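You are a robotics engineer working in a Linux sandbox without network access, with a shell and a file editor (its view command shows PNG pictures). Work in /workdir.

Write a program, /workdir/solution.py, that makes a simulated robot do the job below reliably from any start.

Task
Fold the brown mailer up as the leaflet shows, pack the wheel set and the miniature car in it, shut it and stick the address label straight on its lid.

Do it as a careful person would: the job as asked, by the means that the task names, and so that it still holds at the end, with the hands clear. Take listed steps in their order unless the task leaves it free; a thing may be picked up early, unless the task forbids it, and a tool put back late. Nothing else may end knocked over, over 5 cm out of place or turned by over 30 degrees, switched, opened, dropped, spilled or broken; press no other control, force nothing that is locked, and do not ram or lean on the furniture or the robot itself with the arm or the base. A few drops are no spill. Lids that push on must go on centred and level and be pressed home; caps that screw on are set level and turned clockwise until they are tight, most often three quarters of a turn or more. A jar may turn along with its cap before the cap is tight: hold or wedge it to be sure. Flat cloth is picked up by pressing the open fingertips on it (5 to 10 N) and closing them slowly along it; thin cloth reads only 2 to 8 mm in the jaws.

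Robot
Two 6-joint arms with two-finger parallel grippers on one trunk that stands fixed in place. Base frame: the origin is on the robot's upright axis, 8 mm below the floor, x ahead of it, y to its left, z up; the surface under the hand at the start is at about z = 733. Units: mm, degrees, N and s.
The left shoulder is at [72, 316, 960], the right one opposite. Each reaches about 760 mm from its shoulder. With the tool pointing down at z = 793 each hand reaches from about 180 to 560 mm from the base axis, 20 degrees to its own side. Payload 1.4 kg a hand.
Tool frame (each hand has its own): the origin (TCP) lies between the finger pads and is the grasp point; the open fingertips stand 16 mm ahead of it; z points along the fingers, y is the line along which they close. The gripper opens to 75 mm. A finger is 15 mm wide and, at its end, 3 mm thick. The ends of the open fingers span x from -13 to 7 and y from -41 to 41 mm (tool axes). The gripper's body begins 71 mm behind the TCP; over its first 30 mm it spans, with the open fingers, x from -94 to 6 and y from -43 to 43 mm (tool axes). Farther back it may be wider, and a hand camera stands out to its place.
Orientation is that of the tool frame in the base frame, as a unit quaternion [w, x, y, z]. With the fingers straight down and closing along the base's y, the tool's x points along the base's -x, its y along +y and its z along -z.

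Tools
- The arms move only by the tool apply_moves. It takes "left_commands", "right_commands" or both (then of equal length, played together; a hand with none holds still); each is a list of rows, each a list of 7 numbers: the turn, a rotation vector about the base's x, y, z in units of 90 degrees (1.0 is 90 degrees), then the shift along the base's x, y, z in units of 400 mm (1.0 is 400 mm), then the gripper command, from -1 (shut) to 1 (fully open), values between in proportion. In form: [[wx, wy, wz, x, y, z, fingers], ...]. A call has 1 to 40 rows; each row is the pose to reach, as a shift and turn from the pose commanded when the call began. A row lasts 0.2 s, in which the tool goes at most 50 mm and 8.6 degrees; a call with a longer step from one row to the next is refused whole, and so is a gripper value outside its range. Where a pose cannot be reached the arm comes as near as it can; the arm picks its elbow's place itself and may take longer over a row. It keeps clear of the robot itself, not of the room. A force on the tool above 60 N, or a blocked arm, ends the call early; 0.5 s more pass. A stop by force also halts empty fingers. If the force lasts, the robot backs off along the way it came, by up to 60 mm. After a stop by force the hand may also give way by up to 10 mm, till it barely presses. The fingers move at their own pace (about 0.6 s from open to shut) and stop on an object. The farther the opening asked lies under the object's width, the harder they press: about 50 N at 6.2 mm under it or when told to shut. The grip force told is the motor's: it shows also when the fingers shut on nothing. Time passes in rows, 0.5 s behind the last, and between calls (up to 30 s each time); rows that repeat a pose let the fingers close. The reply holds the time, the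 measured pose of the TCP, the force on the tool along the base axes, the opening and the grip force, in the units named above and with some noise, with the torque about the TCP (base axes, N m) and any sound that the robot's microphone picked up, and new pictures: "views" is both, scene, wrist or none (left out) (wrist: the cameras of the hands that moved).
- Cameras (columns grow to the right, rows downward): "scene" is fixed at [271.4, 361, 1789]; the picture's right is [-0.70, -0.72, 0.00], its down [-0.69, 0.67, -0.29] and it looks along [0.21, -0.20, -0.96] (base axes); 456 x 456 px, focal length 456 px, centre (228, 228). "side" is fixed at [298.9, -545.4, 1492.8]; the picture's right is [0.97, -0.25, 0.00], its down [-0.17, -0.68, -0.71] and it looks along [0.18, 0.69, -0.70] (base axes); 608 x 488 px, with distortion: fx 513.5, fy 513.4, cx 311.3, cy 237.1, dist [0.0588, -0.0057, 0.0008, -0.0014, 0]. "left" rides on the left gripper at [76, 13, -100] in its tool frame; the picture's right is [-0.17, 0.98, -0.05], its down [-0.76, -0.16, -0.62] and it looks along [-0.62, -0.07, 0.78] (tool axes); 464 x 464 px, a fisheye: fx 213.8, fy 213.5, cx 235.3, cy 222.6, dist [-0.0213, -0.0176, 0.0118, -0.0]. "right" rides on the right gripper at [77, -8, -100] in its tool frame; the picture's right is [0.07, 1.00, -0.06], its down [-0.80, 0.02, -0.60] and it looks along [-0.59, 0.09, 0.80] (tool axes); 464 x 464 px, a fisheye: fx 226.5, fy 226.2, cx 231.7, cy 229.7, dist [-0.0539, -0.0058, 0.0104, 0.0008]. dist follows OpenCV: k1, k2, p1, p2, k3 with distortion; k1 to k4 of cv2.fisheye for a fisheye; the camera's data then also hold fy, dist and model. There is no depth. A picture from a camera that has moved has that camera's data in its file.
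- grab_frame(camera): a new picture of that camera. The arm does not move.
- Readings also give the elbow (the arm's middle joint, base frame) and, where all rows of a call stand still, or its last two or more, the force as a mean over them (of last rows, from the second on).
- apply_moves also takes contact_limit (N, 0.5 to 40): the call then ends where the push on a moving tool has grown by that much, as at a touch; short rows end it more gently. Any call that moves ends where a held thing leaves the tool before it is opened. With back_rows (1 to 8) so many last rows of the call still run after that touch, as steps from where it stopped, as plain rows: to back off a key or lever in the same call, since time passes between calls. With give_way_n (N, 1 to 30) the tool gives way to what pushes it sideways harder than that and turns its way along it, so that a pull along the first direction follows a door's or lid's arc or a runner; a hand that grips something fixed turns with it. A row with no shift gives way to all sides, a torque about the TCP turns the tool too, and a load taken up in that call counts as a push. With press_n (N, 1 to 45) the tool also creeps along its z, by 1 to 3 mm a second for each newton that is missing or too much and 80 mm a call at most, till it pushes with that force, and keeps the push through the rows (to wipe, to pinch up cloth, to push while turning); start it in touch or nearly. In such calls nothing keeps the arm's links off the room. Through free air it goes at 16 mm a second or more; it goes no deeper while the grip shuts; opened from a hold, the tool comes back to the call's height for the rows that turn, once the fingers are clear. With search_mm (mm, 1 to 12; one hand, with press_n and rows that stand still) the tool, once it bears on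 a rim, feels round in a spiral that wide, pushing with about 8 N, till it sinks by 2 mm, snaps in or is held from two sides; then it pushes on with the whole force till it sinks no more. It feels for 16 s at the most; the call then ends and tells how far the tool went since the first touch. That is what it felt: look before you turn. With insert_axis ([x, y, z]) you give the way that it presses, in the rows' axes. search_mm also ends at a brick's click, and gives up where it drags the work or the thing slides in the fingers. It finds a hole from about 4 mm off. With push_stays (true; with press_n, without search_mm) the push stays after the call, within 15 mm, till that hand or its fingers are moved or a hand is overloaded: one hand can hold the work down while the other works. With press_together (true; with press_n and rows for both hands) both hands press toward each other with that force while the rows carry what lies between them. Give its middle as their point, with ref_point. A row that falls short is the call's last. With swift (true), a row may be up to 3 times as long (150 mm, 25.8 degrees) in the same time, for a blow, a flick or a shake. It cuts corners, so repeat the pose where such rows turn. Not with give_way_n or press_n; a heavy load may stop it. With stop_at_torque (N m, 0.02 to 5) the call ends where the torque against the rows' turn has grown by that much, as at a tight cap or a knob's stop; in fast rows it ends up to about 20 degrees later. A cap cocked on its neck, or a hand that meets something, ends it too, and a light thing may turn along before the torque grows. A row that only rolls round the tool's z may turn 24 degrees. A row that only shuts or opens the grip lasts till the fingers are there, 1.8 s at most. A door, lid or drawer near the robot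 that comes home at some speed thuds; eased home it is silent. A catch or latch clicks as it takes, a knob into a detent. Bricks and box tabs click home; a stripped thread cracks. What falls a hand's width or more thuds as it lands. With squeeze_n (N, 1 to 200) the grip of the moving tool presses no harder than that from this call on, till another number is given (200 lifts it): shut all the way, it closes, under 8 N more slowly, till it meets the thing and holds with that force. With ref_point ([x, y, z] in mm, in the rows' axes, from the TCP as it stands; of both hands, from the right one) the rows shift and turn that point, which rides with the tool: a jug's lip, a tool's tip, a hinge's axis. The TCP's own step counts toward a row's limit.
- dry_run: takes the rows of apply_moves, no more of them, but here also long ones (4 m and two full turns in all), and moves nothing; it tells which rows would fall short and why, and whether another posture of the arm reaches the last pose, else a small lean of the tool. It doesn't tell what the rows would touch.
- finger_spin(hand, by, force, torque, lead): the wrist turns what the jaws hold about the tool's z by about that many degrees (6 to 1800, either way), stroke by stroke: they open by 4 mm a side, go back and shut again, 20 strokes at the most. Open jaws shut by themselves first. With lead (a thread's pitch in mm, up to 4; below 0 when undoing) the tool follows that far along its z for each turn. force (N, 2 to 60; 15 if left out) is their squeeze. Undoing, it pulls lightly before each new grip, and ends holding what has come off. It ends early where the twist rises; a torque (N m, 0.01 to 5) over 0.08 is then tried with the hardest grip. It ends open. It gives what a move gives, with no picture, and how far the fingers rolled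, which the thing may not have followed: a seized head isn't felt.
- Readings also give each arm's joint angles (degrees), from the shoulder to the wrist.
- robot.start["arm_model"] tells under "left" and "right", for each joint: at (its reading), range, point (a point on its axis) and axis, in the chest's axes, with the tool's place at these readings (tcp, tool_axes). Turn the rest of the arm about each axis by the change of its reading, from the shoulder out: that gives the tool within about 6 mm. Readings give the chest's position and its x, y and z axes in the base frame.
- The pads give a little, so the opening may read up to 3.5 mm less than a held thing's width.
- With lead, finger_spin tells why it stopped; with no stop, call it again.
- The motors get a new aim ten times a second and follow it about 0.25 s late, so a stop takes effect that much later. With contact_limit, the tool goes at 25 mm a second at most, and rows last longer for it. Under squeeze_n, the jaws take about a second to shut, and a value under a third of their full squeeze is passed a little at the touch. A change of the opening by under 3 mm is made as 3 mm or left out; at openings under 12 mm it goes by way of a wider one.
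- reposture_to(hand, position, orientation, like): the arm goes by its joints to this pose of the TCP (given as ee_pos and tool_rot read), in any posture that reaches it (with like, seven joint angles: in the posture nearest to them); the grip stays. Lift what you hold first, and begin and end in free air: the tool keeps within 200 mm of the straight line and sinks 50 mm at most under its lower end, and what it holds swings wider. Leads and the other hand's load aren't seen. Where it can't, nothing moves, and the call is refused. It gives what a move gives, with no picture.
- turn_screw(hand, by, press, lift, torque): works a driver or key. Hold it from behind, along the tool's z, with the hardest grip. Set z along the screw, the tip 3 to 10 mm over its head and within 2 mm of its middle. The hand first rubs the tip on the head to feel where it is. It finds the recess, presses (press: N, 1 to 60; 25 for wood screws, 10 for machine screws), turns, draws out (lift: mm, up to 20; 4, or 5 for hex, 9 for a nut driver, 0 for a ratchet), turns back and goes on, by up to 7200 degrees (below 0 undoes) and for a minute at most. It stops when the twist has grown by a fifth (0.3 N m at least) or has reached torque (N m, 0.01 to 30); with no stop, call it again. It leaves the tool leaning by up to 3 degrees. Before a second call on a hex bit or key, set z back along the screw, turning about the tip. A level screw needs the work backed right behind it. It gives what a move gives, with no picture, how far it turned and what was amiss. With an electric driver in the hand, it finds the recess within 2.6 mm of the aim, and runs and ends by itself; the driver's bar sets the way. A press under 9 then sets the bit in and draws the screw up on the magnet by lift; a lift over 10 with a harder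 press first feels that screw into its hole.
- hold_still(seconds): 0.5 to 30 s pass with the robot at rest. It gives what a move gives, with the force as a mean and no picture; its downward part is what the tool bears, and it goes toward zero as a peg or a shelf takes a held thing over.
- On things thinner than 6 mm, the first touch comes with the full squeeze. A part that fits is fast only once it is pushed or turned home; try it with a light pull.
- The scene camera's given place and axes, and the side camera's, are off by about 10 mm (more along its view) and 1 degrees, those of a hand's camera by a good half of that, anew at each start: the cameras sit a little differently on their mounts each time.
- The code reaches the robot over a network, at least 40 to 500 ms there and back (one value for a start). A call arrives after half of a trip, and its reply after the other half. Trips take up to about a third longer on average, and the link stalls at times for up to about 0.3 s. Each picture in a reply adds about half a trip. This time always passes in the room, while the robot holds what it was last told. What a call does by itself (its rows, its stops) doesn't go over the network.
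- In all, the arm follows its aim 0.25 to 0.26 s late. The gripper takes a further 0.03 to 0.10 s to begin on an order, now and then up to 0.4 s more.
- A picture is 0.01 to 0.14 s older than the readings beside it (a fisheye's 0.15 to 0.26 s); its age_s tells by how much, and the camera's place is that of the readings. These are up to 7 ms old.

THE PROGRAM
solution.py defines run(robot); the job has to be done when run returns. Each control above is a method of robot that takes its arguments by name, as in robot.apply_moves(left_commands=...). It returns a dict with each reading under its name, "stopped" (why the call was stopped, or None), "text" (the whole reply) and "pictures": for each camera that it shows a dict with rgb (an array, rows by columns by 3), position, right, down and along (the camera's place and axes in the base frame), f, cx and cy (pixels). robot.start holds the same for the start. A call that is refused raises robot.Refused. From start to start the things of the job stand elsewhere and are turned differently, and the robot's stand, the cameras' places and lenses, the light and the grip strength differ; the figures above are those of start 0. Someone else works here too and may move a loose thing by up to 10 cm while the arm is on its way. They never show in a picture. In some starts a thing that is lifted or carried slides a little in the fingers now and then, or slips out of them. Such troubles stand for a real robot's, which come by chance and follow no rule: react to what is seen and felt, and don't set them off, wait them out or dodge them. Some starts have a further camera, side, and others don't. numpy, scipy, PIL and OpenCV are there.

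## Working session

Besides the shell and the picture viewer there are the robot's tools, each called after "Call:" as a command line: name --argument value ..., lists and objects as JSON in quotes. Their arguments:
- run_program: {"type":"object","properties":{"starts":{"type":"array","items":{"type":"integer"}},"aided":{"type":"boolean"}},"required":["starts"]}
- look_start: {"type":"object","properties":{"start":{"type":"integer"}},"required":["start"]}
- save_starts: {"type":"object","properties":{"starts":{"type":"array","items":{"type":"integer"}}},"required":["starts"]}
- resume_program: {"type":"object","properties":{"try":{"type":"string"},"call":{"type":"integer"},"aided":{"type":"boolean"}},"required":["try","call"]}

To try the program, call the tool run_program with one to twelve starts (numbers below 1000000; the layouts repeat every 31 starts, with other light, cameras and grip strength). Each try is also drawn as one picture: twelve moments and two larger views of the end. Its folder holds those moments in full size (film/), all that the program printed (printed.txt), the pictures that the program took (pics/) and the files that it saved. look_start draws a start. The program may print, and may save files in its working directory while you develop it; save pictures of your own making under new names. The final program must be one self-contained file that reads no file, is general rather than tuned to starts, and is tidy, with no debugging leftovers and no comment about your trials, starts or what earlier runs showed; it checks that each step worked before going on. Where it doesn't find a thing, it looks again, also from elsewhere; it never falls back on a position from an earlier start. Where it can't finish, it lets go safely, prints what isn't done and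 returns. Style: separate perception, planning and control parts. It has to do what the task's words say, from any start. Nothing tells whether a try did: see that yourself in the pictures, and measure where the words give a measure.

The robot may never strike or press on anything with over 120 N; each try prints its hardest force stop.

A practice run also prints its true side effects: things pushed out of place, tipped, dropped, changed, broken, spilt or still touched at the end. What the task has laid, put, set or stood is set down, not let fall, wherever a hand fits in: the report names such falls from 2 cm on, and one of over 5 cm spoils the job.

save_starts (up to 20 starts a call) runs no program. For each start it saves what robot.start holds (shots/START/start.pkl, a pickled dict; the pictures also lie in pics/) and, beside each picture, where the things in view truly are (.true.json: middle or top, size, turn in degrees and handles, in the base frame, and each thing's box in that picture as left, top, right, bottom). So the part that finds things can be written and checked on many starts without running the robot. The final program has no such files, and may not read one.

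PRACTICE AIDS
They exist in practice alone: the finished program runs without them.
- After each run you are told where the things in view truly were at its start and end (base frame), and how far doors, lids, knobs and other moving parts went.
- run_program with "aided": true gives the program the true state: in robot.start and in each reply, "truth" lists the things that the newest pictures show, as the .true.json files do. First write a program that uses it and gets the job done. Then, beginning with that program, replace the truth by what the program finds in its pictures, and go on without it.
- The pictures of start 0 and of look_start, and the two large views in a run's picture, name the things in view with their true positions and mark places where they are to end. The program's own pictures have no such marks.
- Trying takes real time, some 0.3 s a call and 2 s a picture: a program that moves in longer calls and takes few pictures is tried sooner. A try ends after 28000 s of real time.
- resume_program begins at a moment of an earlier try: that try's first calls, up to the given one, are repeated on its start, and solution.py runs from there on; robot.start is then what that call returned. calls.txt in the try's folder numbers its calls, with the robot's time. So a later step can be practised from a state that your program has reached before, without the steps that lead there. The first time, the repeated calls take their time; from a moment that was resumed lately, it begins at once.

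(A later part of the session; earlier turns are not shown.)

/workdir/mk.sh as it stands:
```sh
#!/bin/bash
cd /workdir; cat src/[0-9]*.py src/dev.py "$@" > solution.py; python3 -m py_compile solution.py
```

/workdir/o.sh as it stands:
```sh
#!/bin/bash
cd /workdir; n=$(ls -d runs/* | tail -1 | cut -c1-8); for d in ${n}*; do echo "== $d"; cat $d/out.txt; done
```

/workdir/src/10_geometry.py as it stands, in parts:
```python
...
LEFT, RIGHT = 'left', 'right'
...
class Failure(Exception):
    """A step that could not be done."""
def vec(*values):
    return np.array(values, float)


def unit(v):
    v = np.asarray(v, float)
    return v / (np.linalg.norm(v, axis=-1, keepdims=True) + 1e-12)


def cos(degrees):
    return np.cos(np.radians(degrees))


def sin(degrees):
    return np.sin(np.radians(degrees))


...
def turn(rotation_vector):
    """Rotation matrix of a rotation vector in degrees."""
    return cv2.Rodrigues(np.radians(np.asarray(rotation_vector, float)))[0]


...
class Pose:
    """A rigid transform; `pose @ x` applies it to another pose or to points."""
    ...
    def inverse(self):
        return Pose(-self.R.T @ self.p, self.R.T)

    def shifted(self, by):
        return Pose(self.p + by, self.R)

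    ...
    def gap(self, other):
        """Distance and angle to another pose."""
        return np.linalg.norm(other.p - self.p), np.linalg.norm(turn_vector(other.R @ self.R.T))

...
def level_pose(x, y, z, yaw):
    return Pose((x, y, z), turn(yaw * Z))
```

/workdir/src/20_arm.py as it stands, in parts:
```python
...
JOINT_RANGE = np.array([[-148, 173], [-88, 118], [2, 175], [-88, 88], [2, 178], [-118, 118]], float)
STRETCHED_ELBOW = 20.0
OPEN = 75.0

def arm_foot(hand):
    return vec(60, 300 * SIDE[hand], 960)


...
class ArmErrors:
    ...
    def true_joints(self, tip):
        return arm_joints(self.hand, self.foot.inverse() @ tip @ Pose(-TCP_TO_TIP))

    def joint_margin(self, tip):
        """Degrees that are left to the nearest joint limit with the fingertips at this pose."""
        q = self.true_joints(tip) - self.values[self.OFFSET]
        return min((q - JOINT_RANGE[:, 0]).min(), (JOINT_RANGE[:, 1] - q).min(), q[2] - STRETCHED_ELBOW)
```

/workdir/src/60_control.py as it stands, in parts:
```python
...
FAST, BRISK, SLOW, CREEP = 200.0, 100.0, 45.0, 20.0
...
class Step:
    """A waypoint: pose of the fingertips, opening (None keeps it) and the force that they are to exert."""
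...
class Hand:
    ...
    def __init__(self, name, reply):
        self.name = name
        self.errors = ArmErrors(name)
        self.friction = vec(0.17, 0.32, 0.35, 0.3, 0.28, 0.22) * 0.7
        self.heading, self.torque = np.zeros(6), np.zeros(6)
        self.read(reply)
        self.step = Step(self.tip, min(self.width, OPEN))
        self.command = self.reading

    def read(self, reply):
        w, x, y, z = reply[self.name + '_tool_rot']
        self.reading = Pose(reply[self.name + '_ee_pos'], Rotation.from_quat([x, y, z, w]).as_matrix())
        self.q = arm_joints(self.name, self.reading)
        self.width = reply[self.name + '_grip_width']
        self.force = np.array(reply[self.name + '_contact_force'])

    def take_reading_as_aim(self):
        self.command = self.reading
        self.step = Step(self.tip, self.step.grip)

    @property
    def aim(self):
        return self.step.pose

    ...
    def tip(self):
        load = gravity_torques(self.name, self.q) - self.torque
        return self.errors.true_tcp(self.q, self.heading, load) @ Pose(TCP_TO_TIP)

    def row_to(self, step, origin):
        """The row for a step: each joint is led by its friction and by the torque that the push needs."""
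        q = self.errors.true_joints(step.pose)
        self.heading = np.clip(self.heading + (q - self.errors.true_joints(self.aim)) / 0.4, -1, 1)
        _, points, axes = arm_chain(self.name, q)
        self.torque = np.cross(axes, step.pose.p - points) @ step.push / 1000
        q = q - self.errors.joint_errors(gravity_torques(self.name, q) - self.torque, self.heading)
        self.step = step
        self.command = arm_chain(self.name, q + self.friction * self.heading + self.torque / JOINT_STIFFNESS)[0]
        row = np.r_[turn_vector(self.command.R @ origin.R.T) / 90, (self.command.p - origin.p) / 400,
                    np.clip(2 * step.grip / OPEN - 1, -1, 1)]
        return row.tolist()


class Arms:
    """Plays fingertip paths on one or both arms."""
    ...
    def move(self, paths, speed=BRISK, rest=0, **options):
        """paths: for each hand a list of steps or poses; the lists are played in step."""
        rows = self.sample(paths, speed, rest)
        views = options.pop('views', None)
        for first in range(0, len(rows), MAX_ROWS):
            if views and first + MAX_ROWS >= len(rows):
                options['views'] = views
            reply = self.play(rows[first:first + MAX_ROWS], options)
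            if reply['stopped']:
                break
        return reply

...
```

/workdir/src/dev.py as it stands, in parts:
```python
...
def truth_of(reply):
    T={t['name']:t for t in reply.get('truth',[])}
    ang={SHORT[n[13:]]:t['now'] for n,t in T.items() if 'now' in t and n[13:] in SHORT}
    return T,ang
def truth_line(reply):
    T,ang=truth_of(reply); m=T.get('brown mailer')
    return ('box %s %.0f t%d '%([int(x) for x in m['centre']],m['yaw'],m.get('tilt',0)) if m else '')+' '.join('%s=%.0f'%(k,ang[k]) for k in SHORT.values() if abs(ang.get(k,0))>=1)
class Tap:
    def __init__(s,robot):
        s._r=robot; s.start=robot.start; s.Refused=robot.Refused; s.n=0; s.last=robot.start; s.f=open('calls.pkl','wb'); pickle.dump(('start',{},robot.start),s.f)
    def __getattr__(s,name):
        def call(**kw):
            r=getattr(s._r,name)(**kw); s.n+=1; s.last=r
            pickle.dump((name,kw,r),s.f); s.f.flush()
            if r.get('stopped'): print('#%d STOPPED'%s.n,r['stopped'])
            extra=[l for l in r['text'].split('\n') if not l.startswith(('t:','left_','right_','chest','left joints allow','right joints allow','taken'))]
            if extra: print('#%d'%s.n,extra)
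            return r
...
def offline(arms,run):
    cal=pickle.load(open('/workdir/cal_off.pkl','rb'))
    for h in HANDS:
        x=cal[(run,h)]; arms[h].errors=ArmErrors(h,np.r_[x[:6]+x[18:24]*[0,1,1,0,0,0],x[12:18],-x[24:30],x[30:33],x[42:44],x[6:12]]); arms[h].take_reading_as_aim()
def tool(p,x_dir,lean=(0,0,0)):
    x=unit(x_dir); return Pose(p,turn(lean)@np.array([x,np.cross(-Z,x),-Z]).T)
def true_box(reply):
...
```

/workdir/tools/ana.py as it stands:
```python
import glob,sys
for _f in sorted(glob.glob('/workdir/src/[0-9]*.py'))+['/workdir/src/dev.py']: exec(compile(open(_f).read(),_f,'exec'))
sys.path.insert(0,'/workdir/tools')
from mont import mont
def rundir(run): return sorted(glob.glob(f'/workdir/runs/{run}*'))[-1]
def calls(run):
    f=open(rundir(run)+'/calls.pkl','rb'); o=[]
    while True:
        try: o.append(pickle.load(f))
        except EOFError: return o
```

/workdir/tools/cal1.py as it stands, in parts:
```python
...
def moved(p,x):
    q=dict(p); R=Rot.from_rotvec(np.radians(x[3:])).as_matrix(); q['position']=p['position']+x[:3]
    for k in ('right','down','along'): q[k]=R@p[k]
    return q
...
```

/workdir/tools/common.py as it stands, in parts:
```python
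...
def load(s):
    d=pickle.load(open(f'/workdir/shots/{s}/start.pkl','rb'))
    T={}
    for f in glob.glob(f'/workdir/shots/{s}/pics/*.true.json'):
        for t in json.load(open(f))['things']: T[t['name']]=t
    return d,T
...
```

View /workdir/v/blank_avg.png

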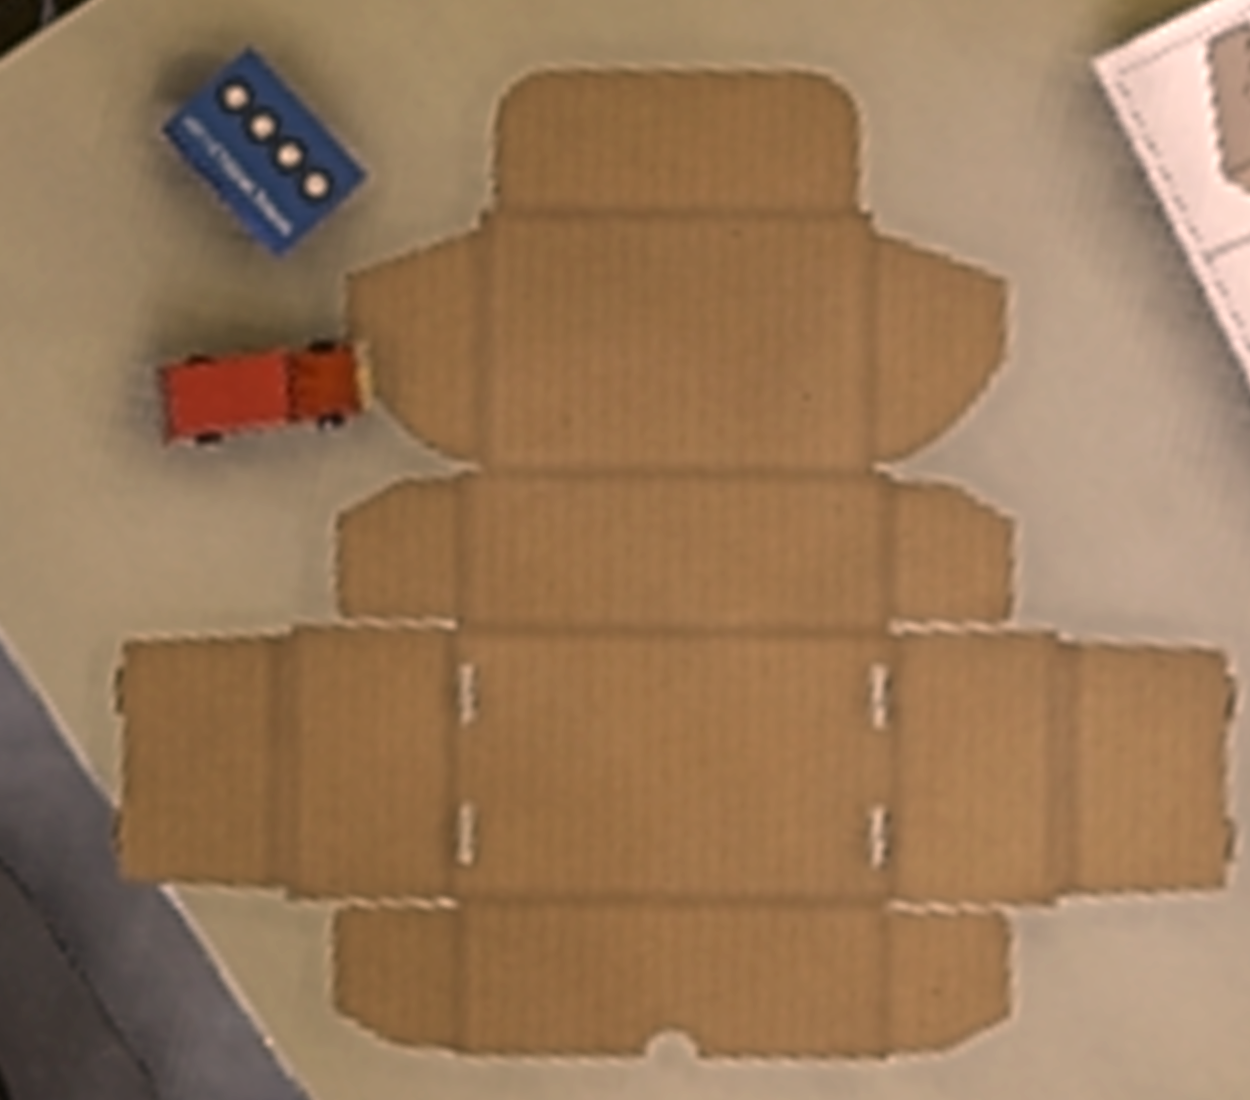

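```bash
cd /workdir && ls runs/007_start18 runs/007_start18/film; cat runs/007_start18/out.txt | cut -c1-200 | head -60; cat runs/008_start8/out.txt | cut -c1-220 | head -20
```

```text
runs/007_start18:
calls.pkl
calls.txt
film
film.png
out.txt
pics
printed.txt
solution.py

runs/007_start18/film:
00_0s.png
01_8s.png
02_13s.png
03_27s.png
04_35s.png
05_73s.png
06_80s.png
07_117s.png
08_122s.png
09_136s.png
10_144s.png
11_184s.png
#2 hold tip [44.  11.9  5.4] err [4.4 1.9 3.2] F [  0.8   0.6 -22.5] box [426, 41, 731] -85 t0 
#4 down tip [-136.   -81.8   -1.9] err [ 1.5  0.3 -0.6] F [4.7 1.2 0.4] box [427, 41, 731] -85 t0 
#5 lift tip [-133.6  -81.6   15.5] err [ 1.5  0.3 -0.3] F [3.3 1.5 0.1] box [426, 41, 731] -85 t0 lfe=20
#6 lift tip [-123.7  -81.5   33.1] err [ 0.   0.4 -0.9] F [ 3.2 -2.2  0.2] box [426, 40, 731] -85 t0 lfe=44
#7 released tip [-146.1  -81.7    2.7] err [-0.2  0.2  0. ] F [ 0.3 -0.1  0. ] box [426, 40, 731] -85 t0 lfe=18
#8 folded tip [-113.9  -82.1   28.1] err [-12.7  -0.2  -1.6] F [ 2.9 -0.4 -1.3] box [426, 40, 731] -85 t0 lfe=58
#9 released tip [-146.3  -82.2   28.5] err [-0.3 -0.3 -1.2] F [ 0.  -0.7  0.5] box [426, 40, 731] -85 t0 lfe=28
#10 folded tip [-95.5 -82.4  30. ] err [-5.5 -0.5  0.3] F [ 1.8  1.2 -0.4] box [426, 40, 731] -85 t0 lfe=82
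#11 released tip [-146.4  -81.8   28.3] err [-0.4  0.1 -1.3] F [-0.3 -1.4  0.7] box [426, 40, 731] -85 t0 lfe=41
wait 5 box [426, 40, 731] -85 t0 lfe=41
wait 30 box [426, 40, 731] -85 t0 lfe=41
#14 folded tip [-83.7 -82.9  25.5] err [-7.5 -1.   0.8] F [ 2.3 -0.6 -0.2] box [426, 40, 731] -85 t0 lfe=99
#15 released tip [-146.1  -83.2   23.2] err [-0.2 -1.3 -1.4] F [-0.2 -1.5  0.9] box [426, 40, 731] -85 t0 lfe=52
#16 folded tip [-80.1 -82.3  14.3] err [-12.1  -0.4  -0.3] F [ 3.3  0.7 -1.1] box [426, 40, 731] -85 t0 lfe=119
#17 released tip [-146.6  -82.    13. ] err [-0.7 -0.1 -1.6] F [-0.6  0.8  0.2] box [426, 40, 731] -85 t0 lfe=62
wait 5 box [426, 40, 731] -85 t0 lfe=62
wait 30 box [426, 40, 731] -85 t0 lfe=62
#21 down tip [ -41.9 -117.8   -1.9] err [-2.5  2.7 -0.6] F [ 2.1  4.3 -0.4] box [428, 41, 731] -86 t0 F=1 lfe=62
#22 lift tip [ -34.8 -104.4   22.4] err [ 3.8 14.2  2.2] F [-1.2  1.2  1.9] box [429, 41, 731] -86 t0 lfe=62
#23 lift tip [-35.1 -89.8  45.7] err [ 3.7 14.2  2.5] F [1.9 0.6 0. ] box [429, 41, 731] -86 t0 lfe=62
#24 released tip [ -39.7 -129.8    3.9] err [-1.2  0.2  1.2] F [ 1.4 -1.3 -0.8] box [429, 41, 731] -86 t0 lfe=62
#25 folded tip [-44.  -89.5  34.5] err [ -7.2 -24.   -5.2] F [1.9 6.3 0.5] box [432, 42, 731] -88 t0 lfe=62
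#26 released tip [ -34.1 -134.    38.8] err [-0.6  0.3 -0.8] F [-0.8 -2.2  0.5] box [432, 42, 731] -88 t0 lfe=62
wait 5 box [432, 42, 731] -88 t0 lfe=62
wait 30 box [433, 42, 731] -88 t0 lfe=62
#29 folded tip [-43.8 -78.5  33.2] err [ -7.1 -26.5  -1.5] F [ 2.4  8.4 -0.4] box [434, 42, 731] -89 t0 lfe=62
#30 released tip [ -31.8 -137.2   32.8] err [-0.7 -0.5 -1.8] F [-0.  -2.3  0.4] box [434, 42, 731] -89 t0 lfe=62
MARGIN right -2.042095067021293
#1 ['right hand out of reach, approached as far as the arm can: row 5 (row 5: joint 4 at its end (1 is at the shoulder); short by 10.0 mm and 0.0 degrees)']
#3 hold tip [ 40.3 -27.9  -2.6] err [ 0.4 -7.9 -5.1] F [ -2.    0.9 -36.8] w 0.0 box [442, -12, 719] -100 t0 
MARGIN left -2.7971092882327753
#4 ['left hand out of reach, approached as far as the arm can: row 2 (row 2: joint 4 at its end (1 is at the shoulder); short by 11.0 mm and 0.0 degrees)']
#5 down tip [-176.3 -144.7  222.9] err [-39.3 -62.7 223.9] F [0.3 2.4 0.7] w 0.0 box [442, -12, 719] -100 t0 
#6 lift tip [-159.1 -143.   265.1] err [-42.9 -61.  225.2] F [1.4 3.4 3.1] w 0.0 box [442, -12, 719] -100 t0 
#7 released tip [-193.7 -144.2  224.5] err [-54.7 -62.  222.5] F [ 1.  -0.   0.6] w 0.0 box [442, -12, 719] -100 t0 
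#8 swept tip [-108.9 -143.5  228.7] err [-56.8 -61.4 219.9] F [0.2 1.3 0. ] w 0.0 box [442, -12, 719] -100 t0 
#9 pressed tip [-117.7 -151.5  209.1] err [-66.8 -69.5 204.1] F [-0.1 -0.6 -0.9] w 0.0 box [442, -12, 719] -100 t0 
#10 released tip [-159.8 -142.7  253.1] err [-56.9 -60.7 223.5] F [-0.4 -2.2 -0.2] w 0.0 box [442, -12, 719] -100 t0 
#11 ['left hand out of reach, approached as far as the arm can: row 6 (row 6: joint 4 at its end (1 is at the shoulder); short by 10.0 mm and 0.0 degrees)']
#11 back tip [-169.8 -141.6  290.5] err [-69.8 -59.6 259.2] F [-0.5  0.9  1.5] w 0.0 box [442, -12, 719] -100 t0 
#12 ['left hand out of reach, approached as far as the arm can: row 2 (row 2: joint 4 at its end (1 is at the shoulder); short by 8.0 mm and 0.0 degrees)']
#12 released tip [-166.1 -141.   292.7] err [-106.8  -59.   267.8] F [-0.1  1.2  0.7] w 0.0 box [442, -12, 719] -100 t0 
#13 ['left hand out of reach, approached as far as the arm can: row 1 (row 1: joint 4 at its end (1 is at the shoulder); short by 7.0 mm and 0.0 degrees)']
#13 back flat tip [-169.9 -141.2  293.2] err [-50.  -59.2 291.2] F [ 0.3 -1.  -0.1] w 0.0 box [442, -12, 719] -100 t0 
#14 ['left hand out of reach, approached as far as the arm can: row 1 (row 1: joint 4 at its end (1 is at the shoulder); short by 13.0 mm and 1.0 degrees)']
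#14 released tip [-169.7 -140.4  293.5] err [-110.4  -58.3  268.6] F [-1.1  0.3  1.5] w 0.0 box [442, -12, 719] -100 t0 
#17 hold tip [ 39.5 132.9 -11.1] err [ -0.5  -7.3 -13.3] F [ -0.2   4.  -33.5] w 0.0 box [442, -12, 720] -100 t0 
```

```bash
cd /workdir && python3 - <<'E'
s=open('src/20_arm.py').read()
s=s[:s.index('    def joint_margin')]+'''    def joint_margins(self, tip):
        """Degrees that are left to each joint limit with the fingertips at this pose."""
        q = self.true_joints(tip) - self.values[self.OFFSET]
        return np.r_[q - JOINT_RANGE[:, 0], JOINT_RANGE[:, 1] - q, q[2] - STRETCHED_ELBOW]

    def within_reach(self, tip):
        """The pose itself, or turned about the fingertips as little as the joint limits ask for."""
        if self.joint_margins(tip).min() >= JOINT_RESERVE:
            return tip

        def misfit(lean):
            return np.r_[lean, 8 * np.minimum(self.joint_margins(Pose(tip.p, turn(lean) @ tip.R)) - JOINT_RESERVE, 0)]

        outward = np.cross(unit((tip.p - arm_foot(self.hand)) * (1, 1, 0)), Z)
        first = next((lean for lean in range(2, 70, 4)
                      if self.true_joints(Pose(tip.p, turn(lean * outward) @ tip.R))[2] > STRETCHED_ELBOW), 0)
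        leaning = Pose(tip.p, turn(least_squares(misfit, first * outward, max_nfev=15).x) @ tip.R)
        if self.joint_margins(leaning).min() < 1:
            raise Failure('the %s hand cannot reach %s' % (self.hand, tip.p.round()))
        return leaning
'''
s=s.replace("STRETCHED_ELBOW = 20.0\n","STRETCHED_ELBOW, JOINT_RESERVE = 28.0, 4.0\n")
open('src/20_arm.py','w').write(s)
s=open('src/60_control.py').read()
s=s.replace('''        q = self.errors.true_joints(step.pose)
        self.heading = np.clip(self.heading + (q - self.errors.true_joints(self.aim)) / 0.4, -1, 1)
''','''        q = self.errors.true_joints(self.errors.within_reach(step.pose))
        self.heading, self.aimed_q = np.clip(self.heading + (q - self.aimed_q) / 0.4, -1, 1), q
''')
s=s.replace('''        self.step = Step(self.tip, min(self.width, OPEN))
        self.command = self.reading
''','''        self.step = Step(self.tip, min(self.width, OPEN))
        self.take_reading_as_aim()
''').replace('''        self.step = Step(self.tip, self.step.grip)
''','''        self.step = Step(self.tip, self.step.grip)
        self.aimed_q = self.errors.true_joints(self.aim)
''').replace('''        if reply['stopped']:
            for name in rows[0]:''','''        if 'out of reach' in reply['text']:
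            raise Failure('a hand could not reach its place')
        if reply['stopped']:
            for name in rows[0]:''')
open('src/60_control.py','w').write(s)
s=open('src/dev.py').read()
s+='''
import glob
def _key(r): return '%.2f_%.1f_%.1f'%(r['t'],r['left_ee_pos'][0],r['right_ee_pos'][1])
class _P(pickle.Pickler):
    def persistent_id(s,o): return 'robot' if isinstance(o,Tap) else ('cls:'+o.__name__ if isinstance(o,type) and globals().get(o.__name__) is o and o.__module__==Pose.__module__ else None)
class _U(pickle.Unpickler):
    def persistent_load(s,i): return s.robot if i=='robot' else globals()[i[4:]]
def checkpoint(robot,name,state):
    with open('ck_%s.pkl'%_key(robot.moved),'wb') as f: _P(f).dump((name,robot.nmoved,state))
    print('== checkpoint',name,'call',robot.nmoved,'t=%.0f'%robot.moved['t'])
def restore(robot):
    if robot.start['t']==0: return None,None
    k=np.array(_key(robot.start).split('_'),float); fs=sorted(glob.glob('/workdir/runs/*/ck_*.pkl'))[::-1]
    d=[np.abs((np.array(os.path.basename(f)[3:-4].split('_'),float)-k)).sum() for f in fs]; f=fs[int(np.argmin(d))]
    u=_U(open(f,'rb')); u.robot=robot; name,robot.n,state=u.load(); print('resumed',name,f.split('/')[3],'%.2f'%min(d)); robot.nmoved=robot.n
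    return name,state
def aimed(p,along,x_dir):
    z=unit(along); x=unit(np.asarray(x_dir,float)-z*(z@np.asarray(x_dir,float))); return Pose(p,np.array([x,np.cross(z,x),z]).T)
class Lab:
    def __init__(s,robot):
        s.robot=robot; s.arms=Arms(robot); s.box=true_box(robot.last); s.z=s.box.p[2]; offline(s.arms,'004_start18' if s.z>725 else '004_start8')
    def see(s):
        b=true_box(s.robot.moved); s.box=level_pose(b.p[0],b.p[1],s.z,b.yaw); s.ang=truth_of(s.robot.moved)[1]
    def mv(s,h,P,speed=SLOW,tag=None,**k):
        paths=P if h is None else {h:P}; out={}
        for g,P in paths.items():
            P=[p if isinstance(p,Step) else Step(p) for p in P]; out[g]=[Step(s.box@p.pose,p.grip,s.box.R@p.push) for p in P]
            lean=max(s.arms[g].errors.within_reach(p.pose).gap(p.pose)[1] for p in out[g])
            if lean>3: print('LEAN',g,tag,'%.0f'%lean)
        r=s.arms.move(out,speed,**k)
        if tag: s.show(tag,*paths)
        return r
    def at(s,h): return s.box.inverse()@s.arms[h].aim
    def up(s,h,w,grip=None):
        a=s.at(h); s.mv(h,[a,Step(Pose((a.p[0],a.p[1],w),a.R),grip)],BRISK)
    def show(s,tag,*hs):
        b=s.box; print('#%d'%s.robot.n,tag,*['%s %s e%s F%s w%.0f'%(h[0],(b.inverse()@s.arms[h].tip.p).round().astype(int),(b.R.T@(s.arms[h].tip.p-s.arms[h].aim.p)).round().astype(int),(-b.R.T@s.arms[h].force).round().astype(int),s.arms[h].width) for h in hs],truth_line(s.robot.moved))
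def stages(*S):
    @harness
    def run(robot):
        name,lab=restore(robot); lab=lab or Lab(robot); names=[f.__name__ for f in S]
        for f in S[names.index(name)+1 if name in names else 0:]:
            lab.see(); f(lab); checkpoint(robot,f.__name__,lab)
    return run
'''
s=s.replace("s.last=robot.start; s.f","s.last=s.moved=robot.start; s.nmoved=0; s.f").replace("s.n+=1; s.last=r\n","s.n+=1; s.last=r\n            if 'left_ee_pos' in r: s.moved=r; s.nmoved=s.n\n")
open('src/dev.py','w').write(s)
E
cat > exp/e7.py <<'E'
def hold(L,h,p,x_dir,lean=(0,0,0),F=22,grip=70,high=40):
    t=tool((p[0],p[1],1.5+7*sin(np.linalg.norm(lean))),x_dir,lean)
    L.mv(h,[Step(t.shifted(high*Z),grip)],FAST); L.mv(h,[t.shifted(8*Z)],BRISK); L.mv(h,[t,Step(t,grip,-F*Z)],SLOW,'hold',rest=1); L.see()
def drag(L):
    hold(L,RIGHT,(0,0),(1,-1,0),(7,7,0),F=10,grip=75)
    t=L.at(RIGHT); y0=L.box.yaw
    for x,y,yaw in ((390,0,y0),(390,0,y0-30),(385,0,-90)):
        L.box=level_pose(x,y,L.z,yaw); L.mv(RIGHT,[Step(t,75,-10*Z)],SLOW,'drag %d %d %d'%(x,y,yaw),rest=1)
    L.up(RIGHT,40)
def front(L):
    hold(L,RIGHT,(50,45),(1,0,0),(0,20,0),grip=50)
    o=vec(-30,-53.5,0); e=-Y; R=63.1; lean=10; N=4
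    def T(r,w,fr=0,fw=0): return Step(tool(o+e*r+w*Z,(-1,0,0),(lean,0,0)),0,e*fr+fw*Z)
    def F(a,r): return 170*0.0175*min(a,.42*a+7)/r
    L.mv(LEFT,[T(R+15,60)],FAST); L.mv(LEFT,[T(R+8,0),T(R+8,-1,0,-1.5),T(R+2,-1,-2,-1.5),T(R+2,-1,-N,-1)],SLOW,'down')
    L.mv(LEFT,[T(R*cos(a)+2.5,R*sin(a)-1,-N*cos(a)-F(a,R)*sin(a),F(a,R)*cos(a)-N*sin(a)*.7) for a in np.linspace(0,60,7)[1:]],SLOW,'lift')
    L.mv(LEFT,[T(R*cos(25)+6,R*sin(25)),T(R+10,R*.3),T(R+4,2)],SLOW,'released')
    d=16; r=R-d
    def S(a,s=1): return T(r*cos(a)+s*4*sin(a),r*sin(a)-s*3*cos(a),-F(a,r)*sin(a)*(s>0),F(a,r)*cos(a)*(s>0))
    P=[T(R*cos(a)+4-d*sin(lean),R*sin(a)-d*cos(lean),-F(a,R)*sin(a)-1,F(a,R)*cos(a)) for a in np.arange(30,90-lean,10)]
    L.mv(LEFT,P+[S(a) for a in np.arange(85,136,10)],SLOW,'135',views='both')
    L.mv(LEFT,[S(a) for a in np.arange(145,176,10)]+[T(-r,2,0,-8)],SLOW,'pressed',rest=2)
    L.mv(LEFT,[Step(S(a).pose) for a in np.arange(170,70,-15)],SLOW,'released')
    for b in (60,30):
        L.mv(LEFT,[T(25,80),T(-25,80),T(-25,45)]+[S(a,-1) for a in np.arange(100,b-1,-10)],SLOW,'back')
        L.mv(LEFT,[S(a,-1) for a in np.arange(b,120,15)]+[T(-25,80)],SLOW,'released')
run=stages(drag,front)
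E
./mk.sh exp/e7.py
```

```text
(no output)
```

Call:
run_program --starts '[18,8]' --aided true

```text
start 18: the program ran to its end; ended at 38 s after 15 calls; force stops 0; side effects: swap box is still touched; swap box back is still touched; swap box front is still touched; picture: runs/009_start18/film.png
truly, at the start (base frame, mm): brown mailer middle [426.0, 41.0, 731.0], turned -85.0 degrees; wheel set middle [647.0, 199.0, 738.0], turned -141.0 degrees; brown mailer inside top [430.0, 41.0, 733.0], turned -85.0 degrees; miniature car middle [641.0, 394.0, 740.0], turned 3.0 degrees; address label middle [585.0, -258.0, 805.0], turned -67.0 degrees; brown mailer right front ear middle [352.0, -74.0, 731.0], turned to -0.0 degrees (shut 90.0, open 0.0); brown mailer left front ear middle [334.0, 142.0, 731.0], turned to -0.0 degrees (shut 90.0, open 0.0); brown mailer left wall top middle [414.0, 195.0, 731.0], turned to 0.0 degrees (shut 90.0, open 0.0); brown mailer left outer wall middle [417.0, 160.0, 731.0], turned to -0.0 degrees (shut 90.0, open 0.0); brown mailer left inner wall middle [411.0, 229.0, 731.0], turned to 0.0 degrees (shut 90.0, open 0.0); brown mailer front wall middle [342.0, 34.0, 731.0], turned to -0.0 degrees (shut 90.0, open 0.0); brown mailer right outer wall middle [436.0, -79.0, 731.0], turned to -0.0 degrees (shut 90.0, open 0.0); brown mailer right wall top middle [439.0, -114.0, 731.0], turned to 0.0 degrees (shut 90.0, open 0.0); brown mailer right inner wall middle [442.0, -148.0, 731.0], turned to 0.0 degrees (shut 90.0, open 0.0); brown mailer left back ear middle [501.0, 156.0, 731.0], turned to 0.0 degrees (shut 90.0, open 0.0); brown mailer right back ear middle [519.0, -61.0, 731.0], turned to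 0.0 degrees (shut 90.0, open 0.0)
truly, at the end (base frame, mm): brown mailer middle [393.0, 6.0, 731.0], turned -90.0 degrees; wheel set middle [647.0, 199.0, 738.0], turned -141.0 degrees; brown mailer inside top [397.0, 6.0, 733.0], turned -90.0 degrees; miniature car middle [641.0, 394.0, 740.0], turned 3.0 degrees; address label middle [585.0, -258.0, 805.0], turned -67.0 degrees; brown mailer front wall middle [330.0, 6.0, 761.0], turned to 73.3 degrees (shut 90.0, open 0.0); brown mailer right back ear middle [477.0, -103.0, 732.0], turned to 0.0 degrees (shut 90.0, open 0.0); brown mailer back wall middle [478.0, 6.0, 731.0], turned to -0.0 degrees (shut 90.0, open 0.0); brown mailer right outer wall middle [393.0, -114.0, 732.0], turned to 0.0 degrees (shut 90.0, open 0.0); brown mailer left front ear middle [331.0, 114.0, 760.0], turned to 0.0 degrees (shut 90.0, open 0.0); brown mailer right wall top middle [393.0, -149.0, 732.0], turned to -0.0 degrees (shut 90.0, open 0.0); brown mailer right front ear middle [331.0, -103.0, 760.0], turned to 0.0 degrees (shut 90.0, open 0.0); brown mailer right lid wing middle [562.0, -94.0, 732.0], turned to 0.0 degrees (shut 90.0, open 0.0); brown mailer left outer wall middle [393.0, 126.0, 732.0], turned to -0.0 degrees (shut 90.0, open 0.0); brown mailer lid middle [561.0, 6.0, 731.0], turned to 0.0 degrees (shut 90.0, open 0.0); brown mailer right inner wall middle [393.0, -183.0, 732.0], turned to -0.0 degrees (shut 90.0, open 0.0)
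truly, parts that move: brown mailer right front ear turns from 90 (shut) to 0 (open) degrees: -0 at the start, -0 to -0 on the way, 0 at the end; brown mailer left front ear turns from 90 (shut) to 0 (open) degrees: -0 at the start, -0 to -0 on the way, 0 at the end; brown mailer left wall top turns from 90 (shut) to 0 (open) degrees: 0 at the start, 0 to 0 on the way, -0 at the end; brown mailer left outer wall turns from 90 (shut) to 0 (open) degrees: -0 at the start, -0 to -0 on the way, -0 at the end; brown mailer left inner wall turns from 90 (shut) to 0 (open) degrees: 0 at the start, 0 to 0 on the way, 0 at the end; brown mailer front wall turns from 90 (shut) to 0 (open) degrees: -0 at the start, -0.6 to 73.3 on the way, 73.3 at the end; brown mailer right outer wall turns from 90 (shut) to 0 (open) degrees: -0 at the start, -0 to -0 on the way, 0 at the end; brown mailer right wall top turns from 90 (shut) to 0 (open) degrees: 0 at the start, 0 to 0 on the way, -0 at the end

start 8: the program ran to its end; ended at 34 s after 15 calls; force stops 0; side effects: swap box is still touched; swap box back is still touched; picture: runs/009_start8/film.png
truly, at the start (base frame, mm): brown mailer middle [442.0, -12.0, 719.0], turned -100.0 degrees; wheel set middle [705.0, 207.0, 727.0], turned -59.0 degrees; brown mailer inside top [446.0, -13.0, 721.0], turned -100.0 degrees; miniature car middle [430.0, 376.0, 728.0], turned 141.0 degrees; address label middle [439.0, -373.0, 793.0], turned -86.0 degrees; brown mailer left front ear middle [378.0, 109.0, 719.0], turned to -0.0 degrees (shut 90.0, open 0.0); brown mailer right front ear middle [341.0, -105.0, 719.0], turned to -0.0 degrees (shut 90.0, open 0.0); brown mailer left inner wall middle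 [474.0, 174.0, 719.0], turned to 0.0 degrees (shut 90.0, open 0.0); brown mailer left wall top middle [469.0, 140.0, 719.0], turned to 0.0 degrees (shut 90.0, open 0.0); brown mailer left outer wall middle [463.0, 106.0, 719.0], turned to -0.0 degrees (shut 90.0, open 0.0); brown mailer right wall top middle [416.0, -165.0, 719.0], turned to 0.0 degrees (shut 90.0, open 0.0); brown mailer right outer wall middle [422.0, -131.0, 719.0], turned to -0.0 degrees (shut 90.0, open 0.0); brown mailer right inner wall middle [410.0, -199.0, 719.0], turned to 0.0 degrees (shut 90.0, open 0.0); brown mailer front wall middle [359.0, 2.0, 719.0], turned to 0.0 degrees (shut 90.0, open 0.0); brown mailer right back ear middle [506.0, -134.0, 719.0], turned to 0.0 degrees (shut 90.0, open 0.0); brown mailer left back ear middle [543.0, 80.0, 719.0], turned to 0.0 degrees (shut 90.0, open 0.0)
truly, at the end (base frame, mm): brown mailer middle [442.0, -12.0, 719.0], turned -100.0 degrees; wheel set middle [705.0, 207.0, 727.0], turned -59.0 degrees; brown mailer inside top [446.0, -13.0, 721.0], turned -100.0 degrees; miniature car middle [430.0, 376.0, 728.0], turned 141.0 degrees; address label middle [439.0, -373.0, 793.0], turned -86.0 degrees; brown mailer right back ear middle [506.0, -133.0, 720.0], turned to 0.0 degrees (shut 90.0, open 0.0); brown mailer back wall middle [526.0, -27.0, 719.0], turned to -0.0 degrees (shut 90.0, open 0.0); brown mailer front wall middle [358.0, 2.0, 720.0], turned to -0.0 degrees (shut 90.0, open 0.0); brown mailer right outer wall middle [421.0, -131.0, 720.0], turned to 0.0 degrees (shut 90.0, open 0.0); brown mailer left front ear middle [378.0, 109.0, 720.0], turned to 0.0 degrees (shut 90.0, open 0.0); brown mailer right wall top middle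 [415.0, -165.0, 720.0], turned to -0.0 degrees (shut 90.0, open 0.0); brown mailer left outer wall middle [462.0, 106.0, 720.0], turned to -0.0 degrees (shut 90.0, open 0.0); brown mailer right lid wing middle [591.0, -140.0, 720.0], turned to 0.0 degrees (shut 90.0, open 0.0); brown mailer right front ear middle [341.0, -105.0, 720.0], turned to 0.0 degrees (shut 90.0, open 0.0); brown mailer lid middle [608.0, -41.0, 719.0], turned to 0.0 degrees (shut 90.0, open 0.0); brown mailer right inner wall middle [410.0, -199.0, 720.0], turned to -0.0 degrees (shut 90.0, open 0.0)
truly, parts that move: brown mailer left front ear turns from 90 (shut) to 0 (open) degrees: -0 at the start, -0 to -0 on the way, 0 at the end; brown mailer right front ear turns from 90 (shut) to 0 (open) degrees: -0 at the start, -0 to -0 on the way, 0 at the end; brown mailer left inner wall turns from 90 (shut) to 0 (open) degrees: 0 at the start, 0 to 0 on the way, 0 at the end; brown mailer left wall top turns from 90 (shut) to 0 (open) degrees: 0 at the start, 0 to 0 on the way, 0 at the end; brown mailer left outer wall turns from 90 (shut) to 0 (open) degrees: -0 at the start, -0 to -0 on the way, -0 at the end; brown mailer right wall top turns from 90 (shut) to 0 (open) degrees: 0 at the start, 0 to 0 on the way, -0 at the end; brown mailer right outer wall turns from 90 (shut) to 0 (open) degrees: -0 at the start, -0 to -0 on the way, 0 at the end; brown mailer right inner wall turns from 90 (shut) to 0 (open) degrees: 0 at the start, 0 to 0 on the way, -0 at the end
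```

```bash
cd /workdir && ./o.sh
```

```text
== runs/009_start18
#3 hold r [0 0 5] e[0 0 2] F[  3  -3 -13] w75 box [426, 41, 731] -85 t0 
#4 drag 390 0 -85 r [-19  21   6] e[-19  21   3] F[ 3 -3 -7] w75 box [410, 24, 731] -85 t0 
#5 drag 390 0 -115 r [-11   6   6] e[-11   6   3] F[  3  -1 -11] w75 box [399, 9, 731] -105 t0 
#6 drag 385 0 -90 r [-3  6  6] e[-3  7  3] F[ 0  0 -8] w75 box [393, 5, 731] -90 t0 
== checkpoint drag call 7 t=15
#10 hold r [53 46  7] e[3 1 3] F[  0   1 -26] w50 box [392, 5, 731] -89 t0 
#12 down l [ -31 -117   -2] e[-1  1 -1] F[2 5 0] w0 box [392, 5, 731] -89 t0 
#13 lift l [-33 -96  47] e[-3 -8 -7] F[0 5 1] w0 box [393, 6, 731] -90 t0 F=47
#14 released l [ -31 -121    2] e[-1  0  0] F[ 1  0 -1] w0 box [393, 6, 731] -90 t0 F=20
#15 ['left hand out of reach, approached as far as the arm can: row 12 (row 12: the arm would meet the other arm; short by 5.0 mm and 0.0 degrees)']
Traceback (most recent call last):
  File "solution.py", line 344, in run
    try: body(Tap(robot))
         ~~~~^^^^^^^^^^^^
  File "solution.py", line 404, in run
    lab.see(); f(lab); checkpoint(robot,f.__name__,lab)
               ~^^^^^
  File "solution.py", line 426, in front
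    L.mv(LEFT,P+[S(a) for a in np.arange(85,136,10)],SLOW,'135',views='both')
    ~~~~^^^^^^^^^^^^^^^^^^^^^^^^^^^^^^^^^^^^^^^^^^^^^^^^^^^^^^^^^^^^^^^^^^^^^
  File "solution.py", line 391, in mv
    r=s.arms.move(out,speed,**k)
  File "solution.py", line 277, in move
    reply = self.play(rows[first:first + MAX_ROWS], options)
  File "solution.py", line 308, in play
    raise Failure('a hand could not reach its place')
<run_path>.Failure: a hand could not reach its place
== runs/009_start8
#3 hold r [1 2 3] e[1 2 0] F[  0  -1 -10] w75 box [442, -12, 719] -100 t0 
#4 drag 390 0 -99 r [ 4 47  7] e[ 4 47  4] F[-1 -8 -8] w74 box [442, -12, 719] -100 t0 
#5 drag 390 0 -129 r [-4 33  5] e[-4 33  2] F[-3 -5 -9] w74 box [442, -12, 719] -100 t0 
#6 drag 385 0 -90 r [ 5 49  7] e[ 5 50  5] F[-2 -6 -7] w74 box [442, -12, 719] -100 t0 
== checkpoint drag call 7 t=13
#10 hold r [51 43  1] e[ 1 -2 -2] F[  0   0 -25] w50 box [442, -12, 719] -100 t0 
#12 down l [ -26 -104    4] e[ 4 14  5] F[ 1  1 -1] w0 box [442, -12, 719] -100 t0 
#13 lift l [-25 -69  58] e[ 5 19  5] F[1 1 0] w0 box [442, -12, 719] -100 t0 
#14 released l [ -30 -122    3] e[ 0 -1  1] F[ 0  2 -1] w0 box [442, -12, 719] -100 t0 
#15 ['left hand out of reach, approached as far as the arm can: row 11 (row 11: the arm would meet the other arm; short by 8.0 mm and 0.0 degrees)']
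Traceback (most recent call last):
  File "solution.py", line 344, in run
    try: body(Tap(robot))
         ~~~~^^^^^^^^^^^^
  File "solution.py", line 404, in run
    lab.see(); f(lab); checkpoint(robot,f.__name__,lab)
               ~^^^^^
  File "solution.py", line 426, in front
    L.mv(LEFT,P+[S(a) for a in np.arange(85,136,10)],SLOW,'135',views='both')
    ~~~~^^^^^^^^^^^^^^^^^^^^^^^^^^^^^^^^^^^^^^^^^^^^^^^^^^^^^^^^^^^^^^^^^^^^^
  File "solution.py", line 391, in mv
    r=s.arms.move(out,speed,**k)
  File "solution.py", line 277, in move
    reply = self.play(rows[first:first + MAX_ROWS], options)
  File "solution.py", line 308, in play
    raise Failure('a hand could not reach its place')
<run_path>.Failure: a hand could not reach its place
```

```bash
cd /workdir && cat > exp/e8.py <<'E'
@harness
def run(robot):
    arms=Arms(robot); box=true_box(robot.last)
    h=LEFT if box.p[1]>0 else RIGHT; a=arms[h]
    if h==LEFT: arms.move({RIGHT:[arms[RIGHT].aim.shifted((0,-300,0))]},FAST)
    out=unit((box.p-arm_foot(h))*(1,1,0)); side=np.cross(Z,out); p=box.p-out*max(0,np.hypot(*(box.p-arm_foot(h))[:2])-420)
    t=tool(p,-out)
    arms.move({h:[Step(t.shifted(40*Z),0)]},FAST,rest=1); arms.move({h:[t.shifted(-45*Z)]},SLOW,rest=2)
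    t=Pose(a.tip.p,t.R); print('touch',a.tip.p-p,a.force)
    for N in (3,8):
      for d in (side,-side):
        t=Pose(np.r_[a.tip.p[:2],t.p[2]],t.R); arms.move({h:[Step(t,0,-N*Z)]},SLOW,rest=1); b0=true_box(robot.last); loc=b0.inverse()@a.tip.p; p0=a.tip.p; s=''
        for k in (15,30,45,70):
            arms.move({h:[Step(t.shifted(d*k),0,-N*Z)]},SLOW); b=true_box(robot.last)
            s+=' | %d: tip %.0f card %.0f Ft %.1f Fn %.1f'%(k,(a.tip.p-p0)@d,(b@loc-p0)@d,-a.force@d,a.force[2])
        print('N',N,s)
    arms.move({h:[a.aim.shifted(60*Z)]})
E
./mk.sh exp/e8.py
```

```text
(no output)
```

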